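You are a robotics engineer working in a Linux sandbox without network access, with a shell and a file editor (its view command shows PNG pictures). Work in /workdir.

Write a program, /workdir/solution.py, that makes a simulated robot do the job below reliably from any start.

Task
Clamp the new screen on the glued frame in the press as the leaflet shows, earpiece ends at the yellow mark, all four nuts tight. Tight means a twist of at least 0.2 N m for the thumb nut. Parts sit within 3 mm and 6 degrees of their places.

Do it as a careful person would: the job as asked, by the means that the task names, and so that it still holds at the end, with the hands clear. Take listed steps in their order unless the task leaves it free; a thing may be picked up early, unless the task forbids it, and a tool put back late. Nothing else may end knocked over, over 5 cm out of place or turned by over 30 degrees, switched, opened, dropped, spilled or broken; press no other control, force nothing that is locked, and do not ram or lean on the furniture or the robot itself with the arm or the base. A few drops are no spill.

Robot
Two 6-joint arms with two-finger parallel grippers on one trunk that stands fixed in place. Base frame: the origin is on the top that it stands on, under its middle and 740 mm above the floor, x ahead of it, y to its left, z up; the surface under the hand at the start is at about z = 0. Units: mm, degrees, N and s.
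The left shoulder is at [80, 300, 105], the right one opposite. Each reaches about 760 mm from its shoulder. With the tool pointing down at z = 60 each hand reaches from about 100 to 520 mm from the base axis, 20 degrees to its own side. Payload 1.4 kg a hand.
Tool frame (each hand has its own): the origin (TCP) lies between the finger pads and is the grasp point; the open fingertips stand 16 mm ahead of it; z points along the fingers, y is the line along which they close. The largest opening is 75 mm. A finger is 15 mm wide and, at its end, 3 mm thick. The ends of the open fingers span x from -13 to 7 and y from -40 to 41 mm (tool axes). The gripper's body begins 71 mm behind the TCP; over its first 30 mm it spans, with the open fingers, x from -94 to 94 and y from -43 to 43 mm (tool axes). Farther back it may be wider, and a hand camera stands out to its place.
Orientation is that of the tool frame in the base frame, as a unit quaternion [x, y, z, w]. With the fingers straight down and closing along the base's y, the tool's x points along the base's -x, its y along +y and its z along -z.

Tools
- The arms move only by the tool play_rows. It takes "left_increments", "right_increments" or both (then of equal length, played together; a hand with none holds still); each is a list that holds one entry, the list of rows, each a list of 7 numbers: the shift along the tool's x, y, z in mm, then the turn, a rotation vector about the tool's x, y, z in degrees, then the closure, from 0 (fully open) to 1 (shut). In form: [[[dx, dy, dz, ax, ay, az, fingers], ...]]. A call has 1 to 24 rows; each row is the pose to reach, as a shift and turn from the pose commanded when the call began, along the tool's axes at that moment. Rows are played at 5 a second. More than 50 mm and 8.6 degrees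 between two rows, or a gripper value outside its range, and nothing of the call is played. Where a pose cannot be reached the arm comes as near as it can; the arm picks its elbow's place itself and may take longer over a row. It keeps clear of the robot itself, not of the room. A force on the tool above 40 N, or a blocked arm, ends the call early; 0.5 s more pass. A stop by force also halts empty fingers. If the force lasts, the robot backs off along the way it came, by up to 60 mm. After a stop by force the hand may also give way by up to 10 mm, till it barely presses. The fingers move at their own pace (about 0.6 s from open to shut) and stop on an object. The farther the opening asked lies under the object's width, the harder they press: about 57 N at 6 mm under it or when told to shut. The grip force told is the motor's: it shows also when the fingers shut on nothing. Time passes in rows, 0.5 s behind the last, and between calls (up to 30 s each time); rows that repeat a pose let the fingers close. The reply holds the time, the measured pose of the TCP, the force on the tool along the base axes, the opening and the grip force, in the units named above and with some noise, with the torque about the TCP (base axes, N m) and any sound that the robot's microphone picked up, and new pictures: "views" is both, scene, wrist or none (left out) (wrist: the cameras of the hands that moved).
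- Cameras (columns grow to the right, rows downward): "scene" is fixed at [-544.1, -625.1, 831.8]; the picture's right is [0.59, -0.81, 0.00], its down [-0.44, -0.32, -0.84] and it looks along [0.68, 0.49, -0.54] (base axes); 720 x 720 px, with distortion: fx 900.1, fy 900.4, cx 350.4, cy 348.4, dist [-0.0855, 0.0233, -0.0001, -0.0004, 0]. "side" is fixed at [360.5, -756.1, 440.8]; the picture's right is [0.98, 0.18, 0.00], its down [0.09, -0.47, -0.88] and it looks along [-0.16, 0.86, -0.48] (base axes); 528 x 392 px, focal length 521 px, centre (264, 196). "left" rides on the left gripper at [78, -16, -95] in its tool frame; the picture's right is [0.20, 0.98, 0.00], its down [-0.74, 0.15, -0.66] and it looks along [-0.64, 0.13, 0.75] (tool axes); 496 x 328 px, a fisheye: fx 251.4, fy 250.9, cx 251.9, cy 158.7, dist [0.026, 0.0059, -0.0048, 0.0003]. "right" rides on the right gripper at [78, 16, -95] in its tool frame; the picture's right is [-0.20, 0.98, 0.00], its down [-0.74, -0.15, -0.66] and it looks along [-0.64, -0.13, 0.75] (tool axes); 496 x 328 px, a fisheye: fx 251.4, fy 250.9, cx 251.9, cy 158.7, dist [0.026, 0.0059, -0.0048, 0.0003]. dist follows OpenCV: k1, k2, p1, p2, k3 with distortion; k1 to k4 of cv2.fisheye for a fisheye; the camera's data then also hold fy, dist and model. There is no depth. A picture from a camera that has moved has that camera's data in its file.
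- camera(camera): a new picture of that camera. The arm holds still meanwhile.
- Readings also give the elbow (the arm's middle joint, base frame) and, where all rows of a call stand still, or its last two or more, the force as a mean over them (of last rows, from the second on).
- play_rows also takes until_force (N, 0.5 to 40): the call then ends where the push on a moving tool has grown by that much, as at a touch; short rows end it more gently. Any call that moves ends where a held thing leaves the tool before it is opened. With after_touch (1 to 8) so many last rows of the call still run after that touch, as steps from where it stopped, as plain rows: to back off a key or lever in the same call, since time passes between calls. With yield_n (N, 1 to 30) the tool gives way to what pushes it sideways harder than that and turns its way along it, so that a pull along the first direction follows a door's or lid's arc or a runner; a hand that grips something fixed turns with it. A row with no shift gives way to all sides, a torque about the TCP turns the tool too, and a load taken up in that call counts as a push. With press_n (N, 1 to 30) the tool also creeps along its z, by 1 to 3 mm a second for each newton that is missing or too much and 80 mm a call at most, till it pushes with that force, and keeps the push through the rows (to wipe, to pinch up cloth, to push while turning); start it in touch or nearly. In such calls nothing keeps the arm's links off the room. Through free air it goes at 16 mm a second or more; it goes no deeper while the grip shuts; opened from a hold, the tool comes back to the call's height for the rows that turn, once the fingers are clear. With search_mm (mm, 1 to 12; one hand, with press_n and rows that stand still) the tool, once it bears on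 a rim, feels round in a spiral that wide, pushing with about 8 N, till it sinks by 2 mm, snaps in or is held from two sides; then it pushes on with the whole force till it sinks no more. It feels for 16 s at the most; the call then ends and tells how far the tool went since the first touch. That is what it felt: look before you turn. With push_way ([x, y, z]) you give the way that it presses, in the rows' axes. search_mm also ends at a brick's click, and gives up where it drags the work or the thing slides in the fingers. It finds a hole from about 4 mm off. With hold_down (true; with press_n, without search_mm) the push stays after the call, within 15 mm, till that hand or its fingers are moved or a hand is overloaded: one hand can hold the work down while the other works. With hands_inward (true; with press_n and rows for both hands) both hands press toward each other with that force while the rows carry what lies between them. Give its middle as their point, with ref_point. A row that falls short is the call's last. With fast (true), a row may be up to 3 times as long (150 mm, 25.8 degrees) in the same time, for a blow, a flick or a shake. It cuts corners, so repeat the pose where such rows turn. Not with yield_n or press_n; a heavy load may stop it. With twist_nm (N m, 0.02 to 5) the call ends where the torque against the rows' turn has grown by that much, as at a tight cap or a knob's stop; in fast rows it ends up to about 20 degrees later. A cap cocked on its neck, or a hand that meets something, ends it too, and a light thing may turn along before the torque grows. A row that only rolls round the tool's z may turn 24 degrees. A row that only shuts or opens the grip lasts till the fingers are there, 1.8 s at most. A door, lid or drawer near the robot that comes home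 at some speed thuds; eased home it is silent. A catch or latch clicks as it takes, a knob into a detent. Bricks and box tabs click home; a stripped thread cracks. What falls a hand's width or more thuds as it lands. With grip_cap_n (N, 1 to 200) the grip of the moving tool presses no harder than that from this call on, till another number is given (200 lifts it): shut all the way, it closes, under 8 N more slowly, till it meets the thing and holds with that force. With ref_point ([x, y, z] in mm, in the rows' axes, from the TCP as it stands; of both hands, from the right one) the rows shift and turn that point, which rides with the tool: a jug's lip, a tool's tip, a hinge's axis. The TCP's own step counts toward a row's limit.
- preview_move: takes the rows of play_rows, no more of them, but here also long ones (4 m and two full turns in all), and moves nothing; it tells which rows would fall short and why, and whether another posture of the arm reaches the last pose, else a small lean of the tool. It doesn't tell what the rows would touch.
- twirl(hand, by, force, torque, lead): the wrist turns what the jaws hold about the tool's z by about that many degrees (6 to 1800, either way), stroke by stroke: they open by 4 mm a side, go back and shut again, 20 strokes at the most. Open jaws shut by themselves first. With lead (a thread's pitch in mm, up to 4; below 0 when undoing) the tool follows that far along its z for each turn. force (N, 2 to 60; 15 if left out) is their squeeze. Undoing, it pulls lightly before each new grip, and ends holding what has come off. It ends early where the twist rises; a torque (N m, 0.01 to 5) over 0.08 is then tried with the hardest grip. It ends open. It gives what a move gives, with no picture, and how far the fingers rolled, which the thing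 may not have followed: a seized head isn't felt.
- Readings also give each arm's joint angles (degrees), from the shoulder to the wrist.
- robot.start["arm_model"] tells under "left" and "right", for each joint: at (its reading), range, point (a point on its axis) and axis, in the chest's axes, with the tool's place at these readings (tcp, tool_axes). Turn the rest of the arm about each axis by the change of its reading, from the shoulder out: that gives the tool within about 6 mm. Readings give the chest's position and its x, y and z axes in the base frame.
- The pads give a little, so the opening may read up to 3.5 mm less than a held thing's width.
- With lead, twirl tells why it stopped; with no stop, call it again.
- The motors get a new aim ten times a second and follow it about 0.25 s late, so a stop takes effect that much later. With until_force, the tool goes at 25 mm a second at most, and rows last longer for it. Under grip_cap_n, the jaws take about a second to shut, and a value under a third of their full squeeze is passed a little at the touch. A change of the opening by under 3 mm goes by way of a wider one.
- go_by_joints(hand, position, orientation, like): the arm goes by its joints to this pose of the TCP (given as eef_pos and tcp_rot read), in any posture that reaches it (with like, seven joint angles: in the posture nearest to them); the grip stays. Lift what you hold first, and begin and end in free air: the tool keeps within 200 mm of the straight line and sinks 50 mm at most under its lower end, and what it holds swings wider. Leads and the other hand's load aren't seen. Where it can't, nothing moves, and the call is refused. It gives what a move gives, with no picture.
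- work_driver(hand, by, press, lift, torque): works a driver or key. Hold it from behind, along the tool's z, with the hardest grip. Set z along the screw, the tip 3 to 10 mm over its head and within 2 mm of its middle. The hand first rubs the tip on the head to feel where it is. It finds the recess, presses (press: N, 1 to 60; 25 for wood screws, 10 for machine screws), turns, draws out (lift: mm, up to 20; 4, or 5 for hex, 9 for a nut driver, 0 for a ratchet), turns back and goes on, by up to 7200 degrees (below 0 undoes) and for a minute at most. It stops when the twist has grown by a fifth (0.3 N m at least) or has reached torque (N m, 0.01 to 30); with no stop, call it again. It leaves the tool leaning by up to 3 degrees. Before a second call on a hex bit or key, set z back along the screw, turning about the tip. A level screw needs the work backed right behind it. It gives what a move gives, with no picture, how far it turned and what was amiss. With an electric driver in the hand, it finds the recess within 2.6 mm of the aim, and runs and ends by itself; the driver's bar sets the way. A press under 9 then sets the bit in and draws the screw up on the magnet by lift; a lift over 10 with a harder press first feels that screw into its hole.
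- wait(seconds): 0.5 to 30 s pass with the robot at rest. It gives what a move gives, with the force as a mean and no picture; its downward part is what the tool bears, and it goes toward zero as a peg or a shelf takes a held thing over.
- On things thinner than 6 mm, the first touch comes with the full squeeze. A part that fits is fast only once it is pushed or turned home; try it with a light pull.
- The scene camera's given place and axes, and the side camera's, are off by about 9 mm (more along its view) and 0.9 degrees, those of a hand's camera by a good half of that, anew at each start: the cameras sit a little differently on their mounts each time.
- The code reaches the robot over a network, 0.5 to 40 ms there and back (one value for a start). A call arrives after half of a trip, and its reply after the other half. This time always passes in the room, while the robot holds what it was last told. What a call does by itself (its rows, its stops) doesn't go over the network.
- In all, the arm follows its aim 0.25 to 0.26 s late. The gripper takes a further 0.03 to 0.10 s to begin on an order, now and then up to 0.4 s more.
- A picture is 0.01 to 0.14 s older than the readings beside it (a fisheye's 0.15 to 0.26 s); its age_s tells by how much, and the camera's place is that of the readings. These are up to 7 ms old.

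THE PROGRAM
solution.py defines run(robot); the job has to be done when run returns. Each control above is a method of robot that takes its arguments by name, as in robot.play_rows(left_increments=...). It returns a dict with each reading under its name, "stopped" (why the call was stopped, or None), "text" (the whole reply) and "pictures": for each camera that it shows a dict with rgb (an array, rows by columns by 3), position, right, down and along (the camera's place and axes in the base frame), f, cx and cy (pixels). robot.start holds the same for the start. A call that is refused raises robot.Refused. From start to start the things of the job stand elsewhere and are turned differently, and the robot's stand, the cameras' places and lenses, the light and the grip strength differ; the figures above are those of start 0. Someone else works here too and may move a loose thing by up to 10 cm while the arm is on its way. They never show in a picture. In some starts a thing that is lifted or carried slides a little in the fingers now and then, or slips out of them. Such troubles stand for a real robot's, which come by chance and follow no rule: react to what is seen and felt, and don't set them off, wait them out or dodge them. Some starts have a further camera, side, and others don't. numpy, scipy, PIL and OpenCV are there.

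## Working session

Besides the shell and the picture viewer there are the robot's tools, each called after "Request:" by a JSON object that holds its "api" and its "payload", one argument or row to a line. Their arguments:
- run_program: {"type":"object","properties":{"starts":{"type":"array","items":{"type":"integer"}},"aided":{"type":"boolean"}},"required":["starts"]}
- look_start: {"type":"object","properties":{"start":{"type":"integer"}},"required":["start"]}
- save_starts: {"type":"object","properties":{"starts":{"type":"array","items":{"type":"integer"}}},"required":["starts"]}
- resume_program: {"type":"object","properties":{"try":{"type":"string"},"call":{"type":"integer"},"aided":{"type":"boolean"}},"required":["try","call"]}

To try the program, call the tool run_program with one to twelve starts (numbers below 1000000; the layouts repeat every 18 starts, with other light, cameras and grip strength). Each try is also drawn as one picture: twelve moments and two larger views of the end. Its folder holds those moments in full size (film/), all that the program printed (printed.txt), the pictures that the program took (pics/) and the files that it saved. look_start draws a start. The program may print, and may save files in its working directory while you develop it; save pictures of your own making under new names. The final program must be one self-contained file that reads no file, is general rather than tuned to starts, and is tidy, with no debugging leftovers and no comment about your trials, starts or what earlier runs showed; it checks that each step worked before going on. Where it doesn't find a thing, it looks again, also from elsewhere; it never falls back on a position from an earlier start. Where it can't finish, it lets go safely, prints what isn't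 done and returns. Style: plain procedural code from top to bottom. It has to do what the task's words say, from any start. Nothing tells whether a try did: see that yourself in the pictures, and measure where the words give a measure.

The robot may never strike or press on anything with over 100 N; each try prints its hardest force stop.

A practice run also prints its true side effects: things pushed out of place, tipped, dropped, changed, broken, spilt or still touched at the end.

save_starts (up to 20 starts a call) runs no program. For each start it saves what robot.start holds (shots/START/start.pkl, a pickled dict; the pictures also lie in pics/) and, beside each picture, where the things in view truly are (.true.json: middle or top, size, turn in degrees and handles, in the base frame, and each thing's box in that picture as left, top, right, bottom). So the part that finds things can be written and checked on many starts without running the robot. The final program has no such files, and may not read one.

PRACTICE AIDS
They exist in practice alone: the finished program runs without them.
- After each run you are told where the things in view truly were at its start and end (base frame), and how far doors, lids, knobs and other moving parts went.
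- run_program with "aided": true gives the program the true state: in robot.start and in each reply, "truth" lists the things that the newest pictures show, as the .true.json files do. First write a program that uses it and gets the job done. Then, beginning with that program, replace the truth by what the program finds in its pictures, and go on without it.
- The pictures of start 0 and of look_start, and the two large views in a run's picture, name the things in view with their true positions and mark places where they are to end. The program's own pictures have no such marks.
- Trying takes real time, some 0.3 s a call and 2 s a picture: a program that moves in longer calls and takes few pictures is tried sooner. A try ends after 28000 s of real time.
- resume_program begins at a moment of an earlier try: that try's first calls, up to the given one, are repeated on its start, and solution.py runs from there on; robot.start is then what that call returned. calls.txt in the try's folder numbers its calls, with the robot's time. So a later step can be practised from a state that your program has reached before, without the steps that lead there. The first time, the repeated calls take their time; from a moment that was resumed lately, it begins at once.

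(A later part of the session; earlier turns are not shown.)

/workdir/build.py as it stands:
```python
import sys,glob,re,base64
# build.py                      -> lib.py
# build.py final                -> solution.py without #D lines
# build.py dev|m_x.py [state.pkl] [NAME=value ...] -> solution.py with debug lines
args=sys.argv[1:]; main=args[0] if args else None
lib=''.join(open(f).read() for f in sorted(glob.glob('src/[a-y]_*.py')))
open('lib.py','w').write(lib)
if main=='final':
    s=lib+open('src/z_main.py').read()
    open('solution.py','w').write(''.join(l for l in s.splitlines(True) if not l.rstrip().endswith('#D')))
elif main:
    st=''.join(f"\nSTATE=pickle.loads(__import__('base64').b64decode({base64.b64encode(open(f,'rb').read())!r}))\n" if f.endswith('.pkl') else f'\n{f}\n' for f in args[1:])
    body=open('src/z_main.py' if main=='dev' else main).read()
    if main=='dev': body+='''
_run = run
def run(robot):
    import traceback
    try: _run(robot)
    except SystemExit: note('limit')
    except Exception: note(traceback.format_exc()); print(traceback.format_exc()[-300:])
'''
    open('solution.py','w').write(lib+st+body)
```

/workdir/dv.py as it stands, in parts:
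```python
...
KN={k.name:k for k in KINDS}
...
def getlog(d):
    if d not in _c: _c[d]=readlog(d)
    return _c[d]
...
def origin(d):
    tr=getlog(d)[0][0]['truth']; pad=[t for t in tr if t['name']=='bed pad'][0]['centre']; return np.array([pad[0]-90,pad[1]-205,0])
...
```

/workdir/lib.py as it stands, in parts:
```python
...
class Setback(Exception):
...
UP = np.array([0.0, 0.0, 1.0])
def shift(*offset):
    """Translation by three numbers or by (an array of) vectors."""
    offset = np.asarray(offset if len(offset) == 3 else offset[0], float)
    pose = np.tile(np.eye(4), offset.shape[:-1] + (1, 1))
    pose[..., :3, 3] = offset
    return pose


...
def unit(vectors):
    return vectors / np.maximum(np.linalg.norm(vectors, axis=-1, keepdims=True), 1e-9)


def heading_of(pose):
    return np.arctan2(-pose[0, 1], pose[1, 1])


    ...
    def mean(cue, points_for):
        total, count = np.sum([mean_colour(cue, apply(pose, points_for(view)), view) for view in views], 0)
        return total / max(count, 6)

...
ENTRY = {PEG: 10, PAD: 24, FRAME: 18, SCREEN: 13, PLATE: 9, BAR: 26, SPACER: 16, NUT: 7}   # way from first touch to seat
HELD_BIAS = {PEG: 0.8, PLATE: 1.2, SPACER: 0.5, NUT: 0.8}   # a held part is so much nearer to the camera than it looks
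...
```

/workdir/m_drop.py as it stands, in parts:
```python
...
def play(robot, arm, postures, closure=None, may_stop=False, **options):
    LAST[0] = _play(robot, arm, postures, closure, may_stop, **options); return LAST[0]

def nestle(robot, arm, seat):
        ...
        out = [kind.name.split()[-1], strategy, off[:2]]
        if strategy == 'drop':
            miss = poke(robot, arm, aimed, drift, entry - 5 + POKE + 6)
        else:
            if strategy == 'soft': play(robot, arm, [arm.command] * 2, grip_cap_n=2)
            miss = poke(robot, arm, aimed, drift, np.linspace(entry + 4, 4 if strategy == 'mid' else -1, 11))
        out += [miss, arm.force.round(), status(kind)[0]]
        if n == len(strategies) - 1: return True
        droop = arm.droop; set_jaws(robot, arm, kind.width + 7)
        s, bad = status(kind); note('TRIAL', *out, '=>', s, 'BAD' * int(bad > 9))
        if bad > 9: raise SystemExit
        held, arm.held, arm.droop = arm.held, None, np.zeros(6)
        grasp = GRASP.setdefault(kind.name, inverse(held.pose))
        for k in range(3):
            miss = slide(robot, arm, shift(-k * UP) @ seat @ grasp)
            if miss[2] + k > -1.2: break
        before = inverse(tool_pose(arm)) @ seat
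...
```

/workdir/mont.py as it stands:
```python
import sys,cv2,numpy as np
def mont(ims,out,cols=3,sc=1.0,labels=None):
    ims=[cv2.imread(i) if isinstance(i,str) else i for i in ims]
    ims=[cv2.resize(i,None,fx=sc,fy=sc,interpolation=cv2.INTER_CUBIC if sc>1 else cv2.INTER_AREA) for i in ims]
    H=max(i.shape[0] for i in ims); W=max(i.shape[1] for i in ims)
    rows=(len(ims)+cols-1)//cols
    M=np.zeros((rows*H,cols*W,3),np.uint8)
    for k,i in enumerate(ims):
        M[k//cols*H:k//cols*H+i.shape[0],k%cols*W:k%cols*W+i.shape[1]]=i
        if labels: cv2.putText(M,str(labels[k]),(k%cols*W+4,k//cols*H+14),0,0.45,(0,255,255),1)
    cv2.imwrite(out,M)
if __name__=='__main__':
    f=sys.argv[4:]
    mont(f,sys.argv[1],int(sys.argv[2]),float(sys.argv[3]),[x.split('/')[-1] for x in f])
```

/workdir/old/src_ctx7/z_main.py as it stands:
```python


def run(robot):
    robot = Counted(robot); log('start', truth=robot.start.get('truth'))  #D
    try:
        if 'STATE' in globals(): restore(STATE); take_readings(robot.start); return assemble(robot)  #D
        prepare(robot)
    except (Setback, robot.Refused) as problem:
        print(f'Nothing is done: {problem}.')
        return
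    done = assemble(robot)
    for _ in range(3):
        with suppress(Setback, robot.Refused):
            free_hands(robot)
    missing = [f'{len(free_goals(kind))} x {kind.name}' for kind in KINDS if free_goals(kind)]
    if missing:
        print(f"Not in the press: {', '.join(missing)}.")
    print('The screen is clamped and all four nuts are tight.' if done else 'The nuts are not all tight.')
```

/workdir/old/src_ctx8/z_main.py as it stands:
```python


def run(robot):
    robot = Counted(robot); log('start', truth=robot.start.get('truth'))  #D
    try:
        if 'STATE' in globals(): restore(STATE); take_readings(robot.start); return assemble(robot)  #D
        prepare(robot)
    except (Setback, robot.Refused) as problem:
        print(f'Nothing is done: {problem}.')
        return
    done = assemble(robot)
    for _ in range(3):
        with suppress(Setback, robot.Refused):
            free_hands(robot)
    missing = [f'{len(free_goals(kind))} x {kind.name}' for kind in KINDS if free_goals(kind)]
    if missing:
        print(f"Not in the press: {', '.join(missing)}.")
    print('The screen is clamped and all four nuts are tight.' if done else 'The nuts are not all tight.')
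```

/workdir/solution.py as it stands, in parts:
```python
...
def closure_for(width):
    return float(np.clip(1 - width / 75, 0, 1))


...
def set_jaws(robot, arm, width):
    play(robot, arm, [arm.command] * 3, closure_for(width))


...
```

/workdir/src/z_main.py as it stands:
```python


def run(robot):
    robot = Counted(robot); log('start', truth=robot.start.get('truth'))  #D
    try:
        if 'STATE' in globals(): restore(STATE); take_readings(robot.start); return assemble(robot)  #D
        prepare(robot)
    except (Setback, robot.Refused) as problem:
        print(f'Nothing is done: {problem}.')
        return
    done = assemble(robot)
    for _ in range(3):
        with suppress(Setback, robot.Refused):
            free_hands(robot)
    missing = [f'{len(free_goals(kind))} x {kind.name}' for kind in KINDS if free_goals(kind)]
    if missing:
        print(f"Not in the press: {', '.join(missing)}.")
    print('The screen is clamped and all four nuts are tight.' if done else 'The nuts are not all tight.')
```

Request:
{"api": "resume_program", "payload": {
  "try": "023_start2",
  "call": 240,
  "aided": true
}}

```text
start 2: the program ran to its end; ended at 570 s after 58 calls; force stops 0; side effects: none; picture: runs/026_start2/film.png
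truly, at the start (base frame, mm): bed pad middle [480.0, 305.0, 18.0], turned -90.0 degrees; glued frame middle [390.0, 305.0, 19.0], turned -90.0 degrees; new screen middle [300.0, 305.0, 17.0], turned -90.0 degrees; pressure plate middle [478.0, -115.0, 14.0], turned -90.0 degrees; stop peg middle [402.0, -275.0, 25.0], turned 153.0 degrees; stop peg middle [497.0, 144.0, 25.0], turned -36.0 degrees; stop peg middle [376.0, -171.0, 25.0], turned 6.0 degrees; stop peg middle [365.0, -346.0, 17.0], turned 24.0 degrees; stop peg middle [474.0, -278.0, 25.0], turned -171.0 degrees; stop peg middle [448.0, -241.0, 25.0], turned -113.0 degrees; clamp bar middle [178.0, 55.0, 5.0], turned -42.0 degrees; clamp bar middle [390.0, 455.0, 13.0], turned -90.0 degrees; nylon spacer middle [610.0, -146.0, 5.0], turned -148.0 degrees; nylon spacer middle [266.0, -222.0, 13.0], turned 52.0 degrees; nylon spacer middle [245.0, -46.0, 7.0], turned -91.0 degrees; nylon spacer middle [224.0, -86.0, 5.0], turned -142.0 degrees
truly, at the end (base frame, mm): bed pad middle [391.0, 100.0, 27.0], turned 90.0 degrees; glued frame middle [390.0, 305.0, 19.0], turned -90.0 degrees; new screen middle [300.0, 305.0, 17.0], turned -90.0 degrees; pressure plate middle [478.0, -115.0, 14.0], turned -90.0 degrees; stop peg middle [426.0, 48.0, 31.0], turned 102.0 degrees; stop peg middle [390.0, 169.0, 31.0], turned -11.0 degrees; stop peg middle [354.0, 48.0, 31.0], turned 102.0 degrees; stop peg middle [390.0, 31.0, 31.0], turned -33.0 degrees; stop peg middle [426.0, 152.0, 31.0], turned -179.0 degrees; stop peg middle [354.0, 152.0, 31.0], turned -78.0 degrees; clamp bar middle [178.0, 55.0, 5.0], turned -42.0 degrees; clamp bar middle [390.0, 455.0, 13.0], turned -90.0 degrees; nylon spacer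 middle [610.0, -146.0, 5.0], turned -148.0 degrees; nylon spacer middle [266.0, -222.0, 13.0], turned 52.0 degrees; nylon spacer middle [245.0, -46.0, 7.0], turned -91.0 degrees; nylon spacer middle [224.0, -86.0, 5.0], turned -142.0 degrees
```

```bash
cd /workdir; grep -v "bearings\|held" runs/026_start2/notes.txt | cut -c1-220
```

```text
  goal [ 0.  0. 27.] 2.92
  travel left 0.0 1
  settle [-0.28 -0.47 -1.95] [-0.08 -0.46 -0.24  0.06  0.05 -0.08]
  settle [-0.25  1.04 -2.35] [ 0.01 -0.39 -0.14  0.03  0.1  -0.01]
  settle [-0.46  0.84 -1.42] [ 0.06 -0.37 -0.04  0.    0.14  0.01]
TRIAL pad mid [-1.44  1.02] [ 0.2  -0.1   3.68] [ 1. -1.  0.] [-1,1,30]t0y90 n4 => [-1,1,27]t0y90 n4 
TRIAL pad low [ 1.4  -0.17] [-1.05  0.36 -0.03] [2. 0. 2.] [1,0,27]t0y90 n4 => [1,0,27]t0y90 n4 
TRIAL pad soft [-0.57 -0.78] [-1.33 -0.56  0.67] [1. 0. 1.] [-1,-1,28]t0y90 n4 => [-1,-1,27]t0y90 n4 
TRIAL pad mid [ 0.01 -0.01] [-0.94 -1.36  5.06] [1. 0. 1.] [0,-1,32]t0y91 n4 => [0,-1,27]t0y91 n4 
TRIAL pad soft [ 0.57 -1.22] [-1.61 -0.7   3.23] [0. 0. 3.] [0,-2,31]t3y90 n4 => [0,1,27]t0y90 peg[0,70,32]t6 n4 
TRIAL pad low [-0.44 -0.32] [-0.65 -1.03  0.2 ] [ 1. -1.  2.] [0,-1,27]t0y91 n4 => [0,-1,27]t0y91 n4 
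  sits [0.63 0.44 0.74] [0.13 0.42 0.32] 0.84 149 1.0
```

```bash
cd /workdir; python - <<'E'
s=open('m_drop.py').read()
s=s.replace("droop = arm.droop; set_jaws(robot, arm, kind.width + 7)","droop = arm.droop; play(robot, arm, [arm.command] * 3, closure_for(kind.width + 7), views='scene')")
open('m_drop.py','w').write(s)
E
python build.py m_drop.py MOST=8 LIMIT=1100; grep -c "views='scene'" solution.py
```

```text
1
```

Request:
{"api": "run_program", "payload": {
  "starts": [0,1,2,3,5,10,12,15,17],
  "aided": true
}}

```text
start 0: the program ran to its end; ended at 962 s after 495 calls; force stops 0; side effects: press pad is still touched; press frame is still touched; picture: runs/027_start0/film.png
truly, at the start (base frame, mm): bed pad middle [480.0, 305.0, 18.0], turned -90.0 degrees; glued frame middle [390.0, 305.0, 19.0], turned -90.0 degrees; new screen middle [300.0, 305.0, 17.0], turned -90.0 degrees; pressure plate middle [478.0, -115.0, 14.0], turned -90.0 degrees; stop peg middle [337.0, -28.0, 25.0], turned -160.0 degrees; stop peg middle [351.0, -147.0, 25.0], turned -113.0 degrees; stop peg middle [208.0, 7.0, 17.0], turned 147.0 degrees; stop peg middle [517.0, -210.0, 25.0], turned 161.0 degrees; stop peg middle [178.0, -93.0, 17.0], turned 60.0 degrees; stop peg middle [263.0, -126.0, 25.0], turned 108.0 degrees; clamp bar middle [280.0, 395.0, 13.0], turned -88.0 degrees; clamp bar middle [307.0, 456.0, 13.0], turned 80.0 degrees; nylon spacer middle [480.0, -235.0, 13.0], turned -45.0 degrees; nylon spacer middle [273.0, -289.0, 5.0], turned 43.0 degrees; nylon spacer middle [269.0, -231.0, 13.0], turned -145.0 degrees; nylon spacer middle [398.0, -288.0, 8.0], turned -1.0 degrees
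truly, at the end (base frame, mm): bed pad middle [389.0, 91.0, 63.0], turned -91.0 degrees; glued frame middle [389.0, 98.0, 69.0], turned -90.0 degrees; new screen middle [300.0, 305.0, 17.0], turned -90.0 degrees; pressure plate middle [478.0, -115.0, 14.0], turned -90.0 degrees; stop peg middle [354.0, 48.0, 31.0], turned -76.0 degrees; stop peg middle [428.0, 50.0, 34.0], turned -146.0 degrees; stop peg middle [390.0, 169.0, 31.0], turned -168.0 degrees; stop peg middle [426.0, 152.0, 31.0], turned 79.0 degrees; stop peg middle [390.0, 31.0, 31.0], turned 56.0 degrees; stop peg middle [354.0, 152.0, 31.0], turned -78.0 degrees; clamp bar middle [280.0, 395.0, 13.0], turned -87.0 degrees; clamp bar middle [307.0, 456.0, 13.0], turned 80.0 degrees; nylon spacer middle [480.0, -235.0, 13.0], turned -45.0 degrees; nylon spacer middle [273.0, -289.0, 5.0], turned 43.0 degrees; nylon spacer middle [269.0, -231.0, 13.0], turned -145.0 degrees; nylon spacer middle [398.0, -288.0, 8.0], turned 2.0 degrees

start 1: the program ran to its end; ended at 562 s after 288 calls; force stops 0; side effects: press bed is still touched; picture: runs/027_start1/film.png
truly, at the start (base frame, mm): bed pad middle [480.0, 305.0, 18.0], turned -90.0 degrees; glued frame middle [390.0, 305.0, 19.0], turned -90.0 degrees; new screen middle [300.0, 305.0, 17.0], turned -90.0 degrees; pressure plate middle [478.0, -115.0, 14.0], turned -90.0 degrees; stop peg middle [256.0, 16.0, 25.0], turned 66.0 degrees; stop peg middle [174.0, -46.0, 17.0], turned -38.0 degrees; stop peg middle [372.0, -271.0, 25.0], turned 37.0 degrees; stop peg middle [337.0, -349.0, 17.0], turned 22.0 degrees; stop peg middle [210.0, -219.0, 17.0], turned 74.0 degrees; stop peg middle [403.0, -354.0, 17.0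], turned -125.0 degrees; clamp bar middle [390.0, 405.0, 13.0], turned -90.0 degrees; clamp bar middle [390.0, 455.0, 13.0], turned -90.0 degrees; nylon spacer middle [469.0, -204.0, 13.0], turned -42.0 degrees; nylon spacer middle [317.0, 222.0, 13.0], turned -2.0 degrees; nylon spacer middle [459.0, -315.0, 5.0], turned 16.0 degrees; nylon spacer middle [263.0, -221.0, 13.0], turned -151.0 degrees
truly, at the end (base frame, mm): bed pad middle [390.0, 99.0, 27.0], turned 89.0 degrees; glued frame middle [390.0, 305.0, 19.0], turned -90.0 degrees; new screen middle [300.0, 305.0, 17.0], turned -90.0 degrees; pressure plate middle [478.0, -115.0, 14.0], turned -90.0 degrees; stop peg middle [390.0, 169.0, 31.0], turned 54.0 degrees; stop peg middle [390.0, 32.0, 31.0], turned -57.0 degrees; stop peg middle [351.0, 152.0, 36.0], turned -35.0 degrees; stop peg middle [426.0, 48.0, 31.0], turned -20.0 degrees; stop peg middle [426.0, 152.0, 31.0], turned 124.0 degrees; stop peg middle [354.0, 48.0, 31.0], turned -79.0 degrees; clamp bar middle [390.0, 405.0, 13.0], turned -90.0 degrees; clamp bar middle [390.0, 455.0, 13.0], turned -90.0 degrees; nylon spacer middle [469.0, -204.0, 13.0], turned -42.0 degrees; nylon spacer middle [317.0, 222.0, 13.0], turned -2.0 degrees; nylon spacer middle [459.0, -315.0, 5.0], turned 16.0 degrees; nylon spacer middle [263.0, -221.0, 13.0], turned -151.0 degrees

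start 2: the program ran to its end; ended at 552 s after 291 calls; force stops 0; side effects: none; picture: runs/027_start2/film.png
truly, at the start (base frame, mm): bed pad middle [480.0, 305.0, 18.0], turned -90.0 degrees; glued frame middle [390.0, 305.0, 19.0], turned -90.0 degrees; new screen middle [300.0, 305.0, 17.0], turned -90.0 degrees; pressure plate middle [478.0, -115.0, 14.0], turned -90.0 degrees; stop peg middle [402.0, -275.0, 25.0], turned 153.0 degrees; stop peg middle [497.0, 144.0, 25.0], turned -36.0 degrees; stop peg middle [376.0, -171.0, 25.0], turned 6.0 degrees; stop peg middle [365.0, -346.0, 17.0], turned 24.0 degrees; stop peg middle [474.0, -278.0, 25.0], turned -171.0 degrees; stop peg middle [448.0, -241.0, 25.0], turned -113.0 degrees; clamp bar middle [178.0, 55.0, 5.0], turned -42.0 degrees; clamp bar middle [390.0, 455.0, 13.0], turned -90.0 degrees; nylon spacer middle [610.0, -146.0, 5.0], turned -148.0 degrees; nylon spacer middle [266.0, -222.0, 13.0], turned 52.0 degrees; nylon spacer middle [245.0, -46.0, 7.0], turned -91.0 degrees; nylon spacer middle [224.0, -86.0, 5.0], turned -142.0 degrees
truly, at the end (base frame, mm): bed pad middle [388.0, 92.0, 39.0], turned 87.0 degrees; glued frame middle [390.0, 305.0, 19.0], turned -90.0 degrees; new screen middle [300.0, 305.0, 17.0], turned -90.0 degrees; pressure plate middle [478.0, -115.0, 14.0], turned -90.0 degrees; stop peg middle [425.0, 48.0, 31.0], turned -101.0 degrees; stop peg middle [390.0, 168.0, 31.0], turned -7.0 degrees; stop peg middle [353.0, 50.0, 33.0], turned 56.0 degrees; stop peg middle [390.0, 32.0, 31.0], turned -100.0 degrees; stop peg middle [426.0, 152.0, 31.0], turned -150.0 degrees; stop peg middle [354.0, 152.0, 31.0], turned -81.0 degrees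; clamp bar middle [178.0, 55.0, 5.0], turned -42.0 degrees; clamp bar middle [390.0, 455.0, 13.0], turned -90.0 degrees; nylon spacer middle [610.0, -146.0, 5.0], turned -148.0 degrees; nylon spacer middle [266.0, -222.0, 13.0], turned 51.0 degrees; nylon spacer middle [245.0, -46.0, 7.0], turned -91.0 degrees; nylon spacer middle [224.0, -86.0, 5.0], turned -142.0 degrees
Setback: the fingers missed the stop peg.

start 3: the program ran to its end; ended at 531 s after 284 calls; force stops 0; side effects: press pad is still touched; picture: runs/027_start3/film.png
truly, at the start (base frame, mm): bed pad middle [430.0, 305.0, 18.0], turned -90.0 degrees; glued frame middle [340.0, 305.0, 19.0], turned -90.0 degrees; new screen middle [250.0, 305.0, 17.0], turned -90.0 degrees; pressure plate middle [448.0, -279.0, 14.0], turned -51.0 degrees; stop peg middle [218.0, 46.0, 25.0], turned -4.0 degrees; stop peg middle [332.0, -176.0, 25.0], turned 25.0 degrees; stop peg middle [431.0, -99.0, 25.0], turned 107.0 degrees; stop peg middle [438.0, -15.0, 25.0], turned 109.0 degrees; stop peg middle [129.0, -104.0, 17.0], turned 173.0 degrees; stop peg middle [221.0, -84.0, 25.0], turned -97.0 degrees; clamp bar middle [340.0, 405.0, 13.0], turned -90.0 degrees; clamp bar middle [340.0, 455.0, 13.0], turned -90.0 degrees; nylon spacer middle [235.0, -146.0, 13.0], turned -69.0 degrees; nylon spacer middle [452.0, 38.0, 13.0], turned -26.0 degrees; nylon spacer middle [342.0, -302.0, 5.0], turned 120.0 degrees; nylon spacer middle [540.0, -194.0, 5.0], turned -162.0 degrees
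truly, at the end (base frame, mm): bed pad middle [340.0, 101.0, 57.0], turned -90.0 degrees; glued frame middle [340.0, 305.0, 19.0], turned -90.0 degrees; new screen middle [250.0, 305.0, 17.0], turned -90.0 degrees; pressure plate middle [448.0, -279.0, 14.0], turned -51.0 degrees; stop peg middle [340.0, 169.0, 31.0], turned 30.0 degrees; stop peg middle [379.0, 30.0, 30.0], turned -1.0 degrees; stop peg middle [304.0, 152.0, 31.0], turned 41.0 degrees; stop peg middle [376.0, 152.0, 31.0], turned 101.0 degrees; stop peg middle [304.0, 48.0, 31.0], turned -124.0 degrees; stop peg middle [340.0, 31.0, 31.0], turned -123.0 degrees; clamp bar middle [340.0, 405.0, 13.0], turned -90.0 degrees; clamp bar middle [340.0, 455.0, 13.0], turned -90.0 degrees; nylon spacer middle [235.0, -146.0, 13.0], turned -69.0 degrees; nylon spacer middle [452.0, 38.0, 13.0], turned -26.0 degrees; nylon spacer middle [342.0, -302.0, 5.0], turned 120.0 degrees; nylon spacer middle [540.0, -194.0, 5.0], turned -162.0 degrees

start 5: the program ran to its end; ended at 798 s after 415 calls; force stops 0; side effects: press pad is still touched; picture: runs/027_start5/film.png
truly, at the start (base frame, mm): bed pad middle [480.0, 305.0, 18.0], turned -90.0 degrees; glued frame middle [390.0, 305.0, 19.0], turned -90.0 degrees; new screen middle [300.0, 305.0, 17.0], turned -90.0 degrees; pressure plate middle [238.0, 49.0, 12.0], turned 78.0 degrees; stop peg middle [441.0, -228.0, 25.0], turned -40.0 degrees; stop peg middle [375.0, -40.0, 25.0], turned 87.0 degrees; stop peg middle [429.0, -37.0, 25.0], turned -115.0 degrees; stop peg middle [484.0, -249.0, 25.0], turned 28.0 degrees; stop peg middle [322.0, -343.0, 17.0], turned -97.0 degrees; stop peg middle [471.0, -114.0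, 25.0], turned -167.0 degrees; clamp bar middle [488.0, 74.0, 13.0], turned 173.0 degrees; clamp bar middle [245.0, 417.0, 12.0], turned 92.0 degrees; nylon spacer middle [214.0, -69.0, 5.0], turned 130.0 degrees; nylon spacer middle [219.0, -319.0, 5.0], turned 107.0 degrees; nylon spacer middle [225.0, -269.0, 5.0], turned 65.0 degrees; nylon spacer middle [153.0, -157.0, 5.0], turned -85.0 degrees
truly, at the end (base frame, mm): bed pad middle [390.0, 98.0, 64.0], turned 91.0 degrees; glued frame middle [390.0, 305.0, 19.0], turned -90.0 degrees; new screen middle [300.0, 305.0, 17.0], turned -90.0 degrees; pressure plate middle [237.0, 49.0, 12.0], turned 78.0 degrees; stop peg middle [354.0, 43.0, 37.0], turned 174.0 degrees; stop peg middle [390.0, 169.0, 31.0], turned 116.0 degrees; stop peg middle [426.0, 152.0, 31.0], turned -102.0 degrees; stop peg middle [427.0, 44.0, 36.0], turned 101.0 degrees; stop peg middle [390.0, 31.0, 31.0], turned -146.0 degrees; stop peg middle [354.0, 152.0, 31.0], turned 124.0 degrees; clamp bar middle [488.0, 74.0, 13.0], turned 173.0 degrees; clamp bar middle [245.0, 417.0, 12.0], turned 92.0 degrees; nylon spacer middle [214.0, -69.0, 5.0], turned 130.0 degrees; nylon spacer middle [219.0, -319.0, 5.0], turned 107.0 degrees; nylon spacer middle [225.0, -269.0, 5.0], turned 65.0 degrees; nylon spacer middle [153.0, -157.0, 5.0], turned -85.0 degrees

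start 10: the program ran to its end; ended at 758 s after 405 calls; force stops 0; side effects: none; picture: runs/027_start10/film.png
truly, at the start (base frame, mm): bed pad middle [480.0, 155.0, 18.0], turned -90.0 degrees; glued frame middle [390.0, 155.0, 19.0], turned -90.0 degrees; new screen middle [300.0, 155.0, 17.0], turned -90.0 degrees; pressure plate middle [536.0, -347.0, 12.0], turned 85.0 degrees; stop peg middle [258.0, -347.0, 25.0], turned -96.0 degrees; stop peg middle [517.0, 71.0, 25.0], turned 161.0 degrees; stop peg middle [522.0, -207.0, 25.0], turned -29.0 degrees; stop peg middle [220.0, -39.0, 17.0], turned -129.0 degrees; stop peg middle [216.0, -71.0, 17.0], turned -139.0 degrees; stop peg middle [293.0, -183.0, 25.0], turned -15.0 degrees; clamp bar middle [390.0, 255.0, 13.0], turned -90.0 degrees; clamp bar middle [479.0, 321.0, 13.0], turned 75.0 degrees; nylon spacer middle [468.0, -487.0, 5.0], turned -143.0 degrees; nylon spacer middle [268.0, -80.0, 13.0], turned -86.0 degrees; nylon spacer middle [312.0, -229.0, 13.0], turned -38.0 degrees; nylon spacer middle [293.0, -323.0, 13.0], turned -37.0 degrees
truly, at the end (base frame, mm): bed pad middle [393.0, -49.0, 35.0], turned -92.0 degrees; glued frame middle [394.0, -48.0, 42.0], turned -89.0 degrees; new screen middle [300.0, 155.0, 17.0], turned -90.0 degrees; pressure plate middle [536.0, -347.0, 12.0], turned 86.0 degrees; stop peg middle [427.0, 4.0, 32.0], turned -169.0 degrees; stop peg middle [355.0, 2.0, 31.0], turned 101.0 degrees; stop peg middle [390.0, 19.0, 31.0], turned -100.0 degrees; stop peg middle [354.0, -102.0, 31.0], turned 34.0 degrees; clamp bar middle [390.0, 255.0, 13.0], turned -90.0 degrees; clamp bar middle [479.0, 321.0, 13.0], turned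 75.0 degrees; nylon spacer middle [468.0, -487.0, 5.0], turned -143.0 degrees; nylon spacer middle [268.0, -80.0, 13.0], turned -86.0 degrees; nylon spacer middle [312.0, -229.0, 13.0], turned -38.0 degrees; nylon spacer middle [293.0, -323.0, 13.0], turned -37.0 degrees; thumb nut middle [247.0, -195.0, 10.0], turned 54.0 degrees; thumb nut middle [242.0, -250.0, 13.0], turned -90.0 degrees
Setback: the stop peg has slipped from the fingers.
Setback: the left arm did not get through: stopped in row 9 (left hand): the held thing left the tool; the commanded pose is now the measured one.

start 12: the program ran to its end; ended at 448 s after 236 calls; force stops 0; side effects: press pad is still touched; picture: runs/027_start12/film.png
truly, at the start (base frame, mm): bed pad middle [480.0, 305.0, 18.0], turned -90.0 degrees; glued frame middle [390.0, 305.0, 19.0], turned -90.0 degrees; new screen middle [300.0, 305.0, 17.0], turned -90.0 degrees; pressure plate middle [497.0, -161.0, 14.0], turned 88.0 degrees; stop peg middle [300.0, -253.0, 25.0], turned 0.0 degrees; stop peg middle [457.0, -245.0, 25.0], turned 135.0 degrees; stop peg middle [356.0, -122.0, 25.0], turned -55.0 degrees; stop peg middle [223.0, 148.0, 17.0], turned 129.0 degrees; stop peg middle [439.0, -23.0, 25.0], turned -108.0 degrees; stop peg middle [196.0, -104.0, 17.0], turned 77.0 degrees; clamp bar middle [390.0, 405.0, 13.0], turned -90.0 degrees; clamp bar middle [390.0, 455.0, 13.0], turned -90.0 degrees; nylon spacer middle [205.0, -323.0, 5.0], turned -80.0 degrees; nylon spacer middle [126.0, -214.0, 5.0], turned -176.0 degrees; nylon spacer middle [433.0, -279.0, 13.0], turned 24.0 degrees; nylon spacer middle [284.0, 35.0, 13.0], turned -18.0 degrees
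truly, at the end (base frame, mm): bed pad middle [389.0, 101.0, 62.0], turned 90.0 degrees; glued frame middle [390.0, 305.0, 19.0], turned -90.0 degrees; new screen middle [300.0, 305.0, 17.0], turned -90.0 degrees; pressure plate middle [497.0, -161.0, 14.0], turned 88.0 degrees; stop peg middle [354.0, 152.0, 31.0], turned -122.0 degrees; stop peg middle [386.0, 169.0, 36.0], turned 149.0 degrees; stop peg middle [426.0, 152.0, 31.0], turned -79.0 degrees; stop peg middle [354.0, 48.0, 31.0], turned 102.0 degrees; clamp bar middle [390.0, 405.0, 13.0], turned -90.0 degrees; clamp bar middle [390.0, 455.0, 13.0], turned -90.0 degrees; nylon spacer middle [205.0, -323.0, 5.0], turned -80.0 degrees; nylon spacer middle [126.0, -214.0, 5.0], turned -176.0 degrees; nylon spacer middle [433.0, -279.0, 13.0], turned 24.0 degrees; nylon spacer middle [284.0, 35.0, 13.0], turned -18.0 degrees; thumb nut middle [224.0, -5.0, 7.0], turned 10.0 degrees; thumb nut middle [294.0, -79.0, 15.0], turned -86.0 degrees

start 15: the program ran to its end; ended at 703 s after 358 calls; force stops 0; side effects: press pad is still touched; picture: runs/027_start15/film.png
truly, at the start (base frame, mm): bed pad middle [430.0, 305.0, 18.0], turned -90.0 degrees; glued frame middle [340.0, 305.0, 19.0], turned -90.0 degrees; new screen middle [250.0, 305.0, 17.0], turned -90.0 degrees; pressure plate middle [476.0, -189.0, 14.0], turned 2.0 degrees; stop peg middle [155.0, 144.0, 17.0], turned -120.0 degrees; stop peg middle [355.0, -336.0, 17.0], turned 166.0 degrees; stop peg middle [245.0, -133.0, 25.0], turned 159.0 degrees; stop peg middle [301.0, -87.0, 25.0], turned -110.0 degrees; stop peg middle [470.0, 103.0, 25.0], turned -157.0 degrees; stop peg middle [354.0, -278.0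, 25.0], turned -134.0 degrees; clamp bar middle [340.0, 405.0, 13.0], turned -90.0 degrees; clamp bar middle [340.0, 455.0, 13.0], turned -90.0 degrees; nylon spacer middle [145.0, -100.0, 5.0], turned 74.0 degrees; nylon spacer middle [300.0, -26.0, 13.0], turned -123.0 degrees; nylon spacer middle [410.0, -23.0, 13.0], turned 5.0 degrees; nylon spacer middle [155.0, -196.0, 5.0], turned -173.0 degrees
truly, at the end (base frame, mm): bed pad middle [340.0, 100.0, 61.0], turned 89.0 degrees; glued frame middle [340.0, 305.0, 19.0], turned -90.0 degrees; new screen middle [250.0, 305.0, 17.0], turned -90.0 degrees; pressure plate middle [476.0, -189.0, 14.0], turned 2.0 degrees; stop peg middle [336.0, 168.0, 36.0], turned -79.0 degrees; stop peg middle [340.0, 31.0, 31.0], turned 103.0 degrees; stop peg middle [304.0, 48.0, 31.0], turned -167.0 degrees; stop peg middle [376.0, 152.0, 31.0], turned -31.0 degrees; stop peg middle [304.0, 152.0, 31.0], turned 154.0 degrees; stop peg middle [376.0, 48.0, 31.0], turned 79.0 degrees; clamp bar middle [340.0, 405.0, 13.0], turned -90.0 degrees; clamp bar middle [340.0, 455.0, 13.0], turned -90.0 degrees; nylon spacer middle [145.0, -100.0, 5.0], turned 74.0 degrees; nylon spacer middle [300.0, -26.0, 13.0], turned -123.0 degrees; nylon spacer middle [410.0, -23.0, 13.0], turned 5.0 degrees; nylon spacer middle [155.0, -196.0, 5.0], turned -173.0 degrees
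Setback: the stop peg is not where it was.

start 17: the program ran to its end; ended at 592 s after 310 calls; force stops 0; side effects: press pad is still touched; picture: runs/027_start17/film.png
truly, at the start (base frame, mm): bed pad middle [430.0, 155.0, 18.0], turned -90.0 degrees; glued frame middle [340.0, 155.0, 19.0], turned -90.0 degrees; new screen middle [250.0, 155.0, 17.0], turned -90.0 degrees; pressure plate middle [438.0, -345.0, 14.0], turned -134.0 degrees; stop peg middle [143.0, -10.0, 17.0], turned 120.0 degrees; stop peg middle [136.0, -323.0, 17.0], turned 120.0 degrees; stop peg middle [434.0, -175.0, 25.0], turned -47.0 degrees; stop peg middle [328.0, -485.0, 17.0], turned 73.0 degrees; stop peg middle [461.0, -249.0, 25.0], turned 112.0 degrees; stop peg middle [158.0, -382.0, 17.0], turned -154.0 degrees; clamp bar middle [340.0, 255.0, 13.0], turned -90.0 degrees; clamp bar middle [340.0, 305.0, 13.0], turned -90.0 degrees; nylon spacer middle [247.0, -117.0, 13.0], turned 145.0 degrees; nylon spacer middle [458.0, 5.0, 13.0], turned -126.0 degrees; nylon spacer middle [526.0, -475.0, 5.0], turned -25.0 degrees; thumb nut middle [125.0, -116.0, 7.0], turned 35.0 degrees
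truly, at the end (base frame, mm): bed pad middle [341.0, -52.0, 62.0], turned -90.0 degrees; glued frame middle [340.0, 155.0, 19.0], turned -90.0 degrees; new screen middle [250.0, 155.0, 17.0], turned -90.0 degrees; pressure plate middle [438.0, -345.0, 14.0], turned -134.0 degrees; stop peg middle [340.0, 19.0, 31.0], turned -124.0 degrees; stop peg middle [376.0, 2.0, 31.0], turned 101.0 degrees; stop peg middle [376.0, -102.0, 31.0], turned -56.0 degrees; stop peg middle [340.0, -119.0, 31.0], turned -169.0 degrees; stop peg middle [304.0, 2.0, 31.0], turned -167.0 degrees; stop peg middle [308.0, -103.0, 30.0], turned 5.0 degrees; clamp bar middle [340.0, 255.0, 13.0], turned -90.0 degrees; clamp bar middle [340.0, 305.0, 13.0], turned -90.0 degrees; nylon spacer middle [247.0, -117.0, 13.0], turned 145.0 degrees; nylon spacer middle [458.0, 5.0, 13.0], turned -126.0 degrees; nylon spacer middle [526.0, -475.0, 5.0], turned -25.0 degrees; nylon spacer middle [163.0, -231.0, 5.0], turned 34.0 degrees
```

```bash
cd /workdir; for d in runs/027_*; do echo $d $(grep -c TRIAL $d/notes.txt) $(tail -1 $d/notes.txt | cut -c1-80); done; grep -h -B1 "BAD" runs/027_*/notes.txt | grep "TRIAL\|lifted" | cut -c1-250
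```

```text
runs/027_start0 32 limit
runs/027_start1 5 limit
runs/027_start10 7 limit
runs/027_start12 2 limit
runs/027_start15 9 limit
runs/027_start17 11 limit
runs/027_start2 1 limit
runs/027_start3 9 limit
runs/027_start5 24 limit
TRIAL frame mid [ 1.32 -1.21] [0.45 0.02 3.28] [ 1.  0. -1.] [2,-3,49]t12y-89 n6 => [2,-3,45]t12y-89 peg[36,-52,31]t1 n6 
   lifted [-1,-2,69]t12y-90 peg[38,-50,34]t13 n6 LIFTBAD
TRIAL pad soft [-1.13 -1.22] [0.87 1.03 1.92] [-1.  1.  2.] [-1,-2,29]t2y90 peg[0,-70,31]t2 peg[-36,52,31]t1 n6 => [0,-1,27]t0y89 peg[-1,69,32]t6 peg[-38,52,36]t12 n6 BAD
TRIAL frame soft [0.83 1.06] [ 1.02 -1.37  4.36] [ 0. -1.  4.] [4,2,43]t18y-90 peg[37,54,32]t11 peg[1,69,31]t3 n6 => [4,2,42]t17y-89 peg[37,54,32]t11 peg[0,69,31]t3 n6 BAD
TRIAL pad mid [-0.55 -0.42] [0.56 0.12 4.52] [ 0. -1. -1.] [1,1,32]t0y90 n6 => [1,1,27]t0y90 n6 
   lifted [-1,1,62]t0y90 peg[-4,69,36]t16 n6 LIFTBAD
TRIAL pad low [-0.8   1.31] [-0.62  0.09  0.13] [1. 1. 3.] [-1,1,27]t0y90 n6 => [0,1,27]t0y90 n6 
   lifted [0,0,61]t1y89 peg[-4,68,36]t16 n6 LIFTBAD
TRIAL pad low [-0.84 -0.58] [-0.46 -0.29  0.14] [ 0. -0.  3.] [0,-1,28]t1y-90 n6 => [0,-1,27]t0y-90 n6 
   lifted [1,-2,62]t0y-90 peg[-32,-53,30]t90 n6 LIFTBAD
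TRIAL pad mid [ 0.61 -1.26] [ 3.15 -4.57 15.58] [-1.  1.  6.] [3,-8,43]t8y89 peg[1,-70,31]t9 peg[36,52,31]t1 n6 => [-2,-8,39]t12y87 peg[-37,-50,33]t12 n6 BAD
TRIAL pad low [ 1.18 -0.56] [-1.75 -0.52  0.66] [-0. -0.  2.] [0,-1,28]t1y-90 n6 => [0,-1,27]t0y-90 n6 
   lifted [0,1,57]t1y-90 peg[39,-70,30]t90 n6 LIFTBAD
TRIAL pad soft [-0.37 -1.35] [ 1.11  2.   -0.01] [ 0. -0.  1.] [0,-1,27]t0y89 n6 => [0,-1,27]t0y89 n6 
   lifted [0,-2,64]t1y91 peg[-36,-57,37]t20 peg[37,-56,36]t18 n6 LIFTBAD
```

```bash
cd /workdir; python - <<'E'
import glob,re,collections
C=collections.Counter()
for f in sorted(glob.glob('runs/027_*/notes.txt')):
    for l in open(f):
        if l.startswith('TRIAL'):
            w=l.split(); a,b=l.split('=>'); C[w[1],w[2]]+=1
            ta=max([int(x) for x in re.findall(r'\]t(\d+)',a)]); tb=max([int(x) for x in re.findall(r'\]t(\d+)',b)])
            if ta>2 or tb>2: print(f[14:16],re.sub(r'\s+',' ',l[6:])[:200])
print(C)
E
grep -A6 "TRIAL" runs/027_start2/notes.txt | head -1 | cut -c1-200; grep -B12 "TRIAL" runs/027_start2/notes.txt | cut -c1-160|grep -v bearings
```

```text
0/ frame low [1.48 1.06] [-1.11 -1.31 0.24] [0. 0. 3.] [1,2,34]t0y-90 peg[0,69,31]t3 peg[37,52,31]t4 n6 => [1,1,34]t0y-90 peg[0,69,31]t2 peg[37,52,31]t4 n6 
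0/ frame low [1.04 0.5 ] [ 3.28 -8.73 13.91] [-1. 2. 6.] [6,-8,47]t10y-90 peg[38,-53,32]t10 peg[37,53,32]t9 peg[1,-71,31]t10 n6 => [4,-6,45]t12y-88 peg[37,-52,32]t7 peg[37,53,32]t6 n6 
0/ frame soft [ 1.46 -0.17] [-0.27 -1.13 10. ] [0. 0. 7.] [2,-6,57]t9y-90 n6 => [2,-3,45]t12y-88 n6 
0/ frame mid [ 1.32 -1.21] [0.45 0.02 3.28] [ 1. 0. -1.] [2,-3,49]t12y-89 n6 => [2,-3,45]t12y-89 peg[36,-52,31]t1 n6 
1/ pad soft [-1.18 -0.96] [ 1.08 -1.28 9.36] [0. 1. 6.] [-1,-4,39]t11y90 peg[0,-69,31]t1 n6 => [-1,-4,39]t11y89 n6 
1/ pad soft [-1.13 -1.22] [0.87 1.03 1.92] [-1. 1. 2.] [-1,-2,29]t2y90 peg[0,-70,31]t2 peg[-36,52,31]t1 n6 => [0,-1,27]t0y89 peg[-1,69,32]t6 peg[-38,52,36]t12 n6 BAD 
10 frame low [-1.14 -0.89] [0.25 0.08 1.04] [-0. 0. 4.] [-2,-2,35]t1y-90 peg[-37,52,31]t4 peg[0,-70,32]t7 peg[-37,-52,32]t7 n6 => [-2,-2,34]t0y-90 peg[-37,52,31]t4 peg[0,-70,32]t7 peg[-37,-52,32]t6 n6 
10 frame soft [0.83 1.06] [ 1.02 -1.37 4.36] [ 0. -1. 4.] [4,2,43]t18y-90 peg[37,54,32]t11 peg[1,69,31]t3 n6 => [4,2,42]t17y-89 peg[37,54,32]t11 peg[0,69,31]t3 n6 BAD 
2/ pad mid [ 0.61 -1.26] [ 3.15 -4.57 15.58] [-1. 1. 6.] [3,-8,43]t8y89 peg[1,-70,31]t9 peg[36,52,31]t1 n6 => [-2,-8,39]t12y87 peg[-37,-50,33]t12 n6 BAD 
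3/ pad mid [-1.05 -1.39] [-0.78 -0.08 6.4 ] [-0. 1. 2.] [-1,-2,34]t0y-90 peg[-37,53,31]t4 peg[1,-69,31]t1 n6 => [-1,-1,27]t0y-90 n6 
Counter({('pad', 'mid'): 35, ('pad', 'soft'): 27, ('pad', 'low'): 27, ('frame', 'low'): 5, ('frame', 'soft'): 4, ('frame', 'mid'): 2})
TRIAL pad mid [ 0.61 -1.26] [ 3.15 -4.57 15.58] [-1.  1.  6.] [3,-8,43]t8y89 peg[1,-70,31]t9 peg[36,52,31]t1 n6 => [-2,-8,39]t12y87 peg[-37,-50,33]t12 n6 BAD
  grip 57.0 [-1.  -0.2  0.1] 75 tilt 14.0 True 1.43
  held 160 179 0.74 [ 0.9  -0.08 -0.7   0.38 -0.16  0.36] slid 0.75 [ 1.09 -0.13 -1.09  0.41 -0.18  0.36] 
  goal [ 0.  0. 27.] 2.92
  travel left 0.5 3
  held 177 180 0.89 [ 0.34 -0.05  0.42  0.14  0.15  0.3 ] slid 0.89 [ 0.32 -0.04  0.49  0.14  0.16  0.29] 
  settle [ 0.42 -0.88  2.37] [-0.07 -0.1  -0.16  0.01  0.07  0.06]
  settle [ 0.52 -1.18  2.5 ] [-0.1  -0.27 -0.19 -0.04  0.11  0.04]
  settle [ 0.14 -0.09  0.71] [-0.09 -0.34 -0.15 -0.09  0.12  0.05]
  held 176 181 0.86 [-0.06  0.02  0.04  0.17  0.09  0.22] slid 0.86 [-0.03  0.   -0.03  0.17  0.09  0.22] 
TRIAL pad mid [ 0.61 -1.26] [ 3.15 -4.57 15.58] [-1.  1.  6.] [3,-8,43]t8y89 peg[1,-70,31]t9 peg[36,52,31]t1 n6 => [-2,-8,39]t12y87 peg[-37,-50,33]t12 n6 BAD
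```

```bash
cd /workdir; cat > t96.py <<'E'
from dv import *
import sys
R={}
for d in sorted(sum([glob.glob(f'runs/{r}_*') for r in sys.argv[1:]],[])):
    d=d[5:]
    try: L,P=getlog(d); o=origin(d)
    except Exception as ex: continue
    held=None; per={}; n={}
    for e in L:
        if e['tag']=='pic': held=e['held']
        if e['tag']=='play' and held and held[0] in ('bed pad','glued frame','new screen','pressure plate') and e['w']<60:
            k=KN[held[0]]; est=e['T']@shift(HELD_BIAS.get(k,0),0,0)@held[1]
            if np.abs(est[:2,3]).max()<6 and est[2,3]>k.goals[0][2,3]+ENTRY[k]+1 and est[2,3]<k.goals[0][2,3]+ENTRY[k]+20:
                for t in e['truth'] or []:
                    if t['name']==held[0] and len(per.setdefault(held[0],[]))<8:
                        err=np.array(t['centre'])-o-est[:3,3]; fw=unit(e['T'][:3,0]*[1,1,0]); side=np.cross(UP,fw)
                        per[held[0]].append([*err,err@fw,err@side,((t['yaw']-90-np.degrees(heading_of(est))+90)%180-90),np.degrees(np.arccos(-e['T'][2,2])),fw[1],e['h']=='left'])
    for k,v in per.items():
        if v: R.setdefault(k,[]).append((d,np.mean(v,0)))
for k,v in R.items():
    A=np.array([x[1] for x in v]); print(k,len(A),'mean [x y z toCam side yaw tilt camy left]',A.mean(0),'sd',A.std(0)[:6])
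    if k=='glued frame':
        for d,x in v: print('   ',d,x)
E
python t96.py 021 023 027
```

```text
bed pad 30 mean [x y z toCam side yaw tilt camy left] [ 0.07 -0.14 -0.33 -0.14 -0.08  0.01 14.87  1.    1.  ] sd [0.21 0.53 0.21 0.53 0.22 0.1 ]
glued frame 23 mean [x y z toCam side yaw tilt camy left] [-0.03 -0.6  -0.97 -0.6   0.03 -0.05 15.3   1.    1.  ] sd [0.2  0.81 0.66 0.81 0.2  0.08]
    021_start10 [ 0.21 -0.48 -0.83 -0.48 -0.21 -0.06 20.65  1.    1.  ]
    021_start12 [-0.09 -0.29 -0.56 -0.29  0.09 -0.04 13.87  1.    1.  ]
    021_start16 [ 0.04 -1.14 -1.07 -1.14 -0.04 -0.02 20.73  1.    1.  ]
    021_start17 [ 0.11 -0.68 -0.81 -0.68 -0.11 -0.13 13.89  1.    1.  ]
    021_start2 [ 0.14 -1.09 -1.87 -1.09 -0.13  0.21 13.86  1.    1.  ]
    021_start3 [ 0.13 -0.85 -1.   -0.85 -0.13  0.01 13.59  1.    1.  ]
    021_start4 [ 0.2  -0.93 -0.68 -0.93 -0.19 -0.1  13.85  1.    1.  ]
    021_start5 [-0.14 -0.97 -0.31 -0.97  0.15 -0.01 13.93  1.    1.  ]
    021_start7 [-0.08 -0.49 -0.46 -0.49  0.08 -0.12 13.6   1.    1.  ]
    021_start8 [ 0.27 -0.36 -3.64 -0.36 -0.27 -0.03 13.56  1.    1.  ]
    021_start9 [-0.21 -0.43 -0.69 -0.43  0.21 -0.03 13.87  1.    1.  ]
    023_start2 [-0.19 -1.45 -1.1  -1.45  0.19  0.02 13.78  1.    1.  ]
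    023_start21 [-0.18  2.88 -0.72  2.88  0.17 -0.22 14.13  1.    1.  ]
    023_start22 [ 0.07 -0.47 -0.56 -0.47 -0.07 -0.09 13.69  1.    1.  ]
    023_start23 [-0.   -0.66 -0.37 -0.66  0.01 -0.16 13.85  1.    1.  ]
    023_start25 [-0.06 -0.92 -0.55 -0.92  0.06 -0.05 14.07  1.    1.  ]
    023_start27 [ 0.19 -1.13 -1.39 -1.13 -0.18 -0.01 13.7   1.    1.  ]
    023_start28 [-0.16 -1.05 -0.86 -1.05  0.16 -0.05 20.72  1.    1.  ]
    023_start30 [-0.16 -0.24 -0.94 -0.25  0.16 -0.09 13.73  1.    1.  ]
    023_start34 [ 0.04 -1.24 -1.31 -1.24 -0.04 -0.04 20.66  1.    1.  ]
    023_start35 [-0.51 -0.66 -0.86 -0.66  0.51 -0.12 13.58  1.    1.  ]
    027_start0 [ 0.19 -0.26 -0.87 -0.26 -0.19  0.02 13.75  1.    1.  ]
    027_start10 [-0.4  -0.84 -0.9  -0.84  0.4   0.03 20.81  1.    1.  ]
new screen 20 mean [x y z toCam side yaw tilt camy left] [-0.03  0.22 -0.66  0.22  0.03 -0.03 10.66  1.    1.  ] sd [0.21 0.59 0.22 0.59 0.21 0.07]
pressure plate 18 mean [x y z toCam side yaw tilt camy left] [-0.18  0.26  0.21 -0.17 -0.2  -0.05 21.84 -0.89  0.06] sd [0.25 0.85 0.51 0.88 0.23 0.09]
```

```bash
cd /workdir; cat >> t96.py <<'E'
print('per start: y,z errors for pad, frame, screen')
for d,x in R['glued frame']:
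    print(d,*[np.round([v[1],v[2]],1) for k in ('bed pad','glued frame','new screen') for dd,v in R[k] if dd==d])
E
python t96.py 021 023 027 | tail -24; awk '/^glued frame/{f=1} f{print} /sits/{if(f) exit}' runs/023_start21/notes.txt | grep -v "travel" | cut -c1-160
```

```text
per start: y,z errors for pad, frame, screen
021_start10 [ 0.2 -0.3] [-0.5 -0.8] [ 0.2 -0.9]
021_start12 [ 0.7 -0.1] [-0.3 -0.6] [-0.  -0.6]
021_start16 [-0.7 -0.2] [-1.1 -1.1] [ 0.3 -0.4]
021_start17 [-0.3 -0.4] [-0.7 -0.8] [ 0.3 -0.7]
021_start2 [-0.7 -0.4] [-1.1 -1.9] [-0.3 -0.6]
021_start3 [-0.  -0.2] [-0.9 -1. ] [ 0.2 -0.8]
021_start4 [-0.7 -0.3] [-0.9 -0.7] [-0.4 -0.6]
021_start5 [ 0.  -0.5] [-1.  -0.3] [ 0.7 -0.6]
021_start7 [-0.   0.2] [-0.5 -0.5] [ 0.3 -0.4]
021_start8 [ 0.8 -0.3] [-0.4 -3.6] [ 0.1 -1. ]
021_start9 [ 0.9 -0.5] [-0.4 -0.7] [ 0.8 -0.3]
023_start2 [-0.8 -0.2] [-1.5 -1.1] [ 0.1 -0.8]
023_start21 [ 0.6 -0.1] [ 2.9 -0.7] [ 1.5 -0.7]
023_start22 [ 0.1 -0.8] [-0.5 -0.6] [ 1.  -0.8]
023_start23 [-0.2 -0.3] [-0.7 -0.4]
023_start25 [ 0.4 -0.5] [-0.9 -0.5] [ 0.7 -0.3]
023_start27 [-0.1 -0.3] [-1.1 -1.4] [ 0.  -0.6]
023_start28 [-0.9 -0.4] [-1.  -0.9] [-1.5 -1.1]
023_start30 [-1.1 -0.4] [-0.2 -0.9] [ 0.5 -0.6]
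023_start34 [-0.8 -0.5] [-1.2 -1.3] [-0.1 -0.6]
023_start35 [-0.3 -0.1] [-0.7 -0.9] [ 0.  -0.8]
027_start0 [ 0.1 -0.3] [-0.3 -0.9]
027_start10 [ 0.2 -0.5] [-0.8 -0.9]
glued frame left [ -0.43 206.    18.5 ] 1.0 True 1.32
  bearings 175 196 [ 0.87 -0.21 -0.76] [0.05 0.09 0.09]
  close fit [ 0.07 -1.38  0.  ] ((0.81), (0.94), (1.0))
  settle [ 0.52 -0.55 -0.2 ] [-0.01  0.    0.01 -0.07  0.06 -0.02]
  grip 57.1 [-1.   0.8  0.2] 75 tilt 14.0 True 0.77
  held 119 189 0.54 [-1.69 -0.04 -0.02 -0.09  0.86  0.09] slid 0.54 [-1.75 -0.02  0.11 -0.1   0.88  0.09] 
  bearings 104 122 [ 0.7  -0.03 -0.28] [-0.06  0.04 -0.18]
  goal [ 0.   0.  33.5] 2.7
  held 110 190 0.5 [ 0.01  0.03  0.03 -0.15 -0.04  0.03] slid 0.6 [ 2.98  0.02 -1.2  -0.   -0.83  0.09] 
  bearings 102 105 [ 0.77  0.47 -0.61] [ 0.15 -0.02 -0.19]
  settle [-0.44 -0.19  0.5 ] [-0.04 -0.09  0.08 -0.13  0.05 -0.1 ]
  held 108 190 0.49 [-0.04  0.02  0.01 -0.11 -0.02  0.08] slid 0.61 [ 2.97  0.02 -1.16  0.01 -0.77  0.12] 
  bearings 114 118 [ 0.69  0.03 -0.43] [ 0.02  0.08 -0.22]
  rehearsed [-1.79  0.85 -2.93] [ 1.43 -0.68  2.34]
  rehearsed [ 0.27 -0.06 -0.69] [ 1.22 -0.63  2.9 ]
  nestled [0.68 1.38 4.44] [ 1.22 -0.63  2.9 ] [-0.9 -0.2  4. ]
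  held 108 190 0.48 [-0.3   0.01  0.02 -0.08  0.1   0.16] slid 0.64 [ 2.99  0.01 -1.26  0.03 -0.32  0.13] SLID
  bearings 116 126 [ 1.   -0.33 -0.19] [0.16 0.13 0.03]
  rehearsed [-0.57  0.34 -0.61] [ 1.67 -0.91  3.39]
  rehearsed [ 0.55 -0.46  2.02] [ 1.23 -0.55  1.77]
  nestled [-0.65  0.01 -0.39] [ 1.23 -0.55  1.77] [ 0.5 -0.1  0.4]
  bearings 137 145 [ 1.02 -0.03 -0.45] [ 0.1   0.13 -0.16]
  sits [-0.79 -0.72  0.42] [ 0.51 -1.32  0.25] 0.76 135 0.82
```

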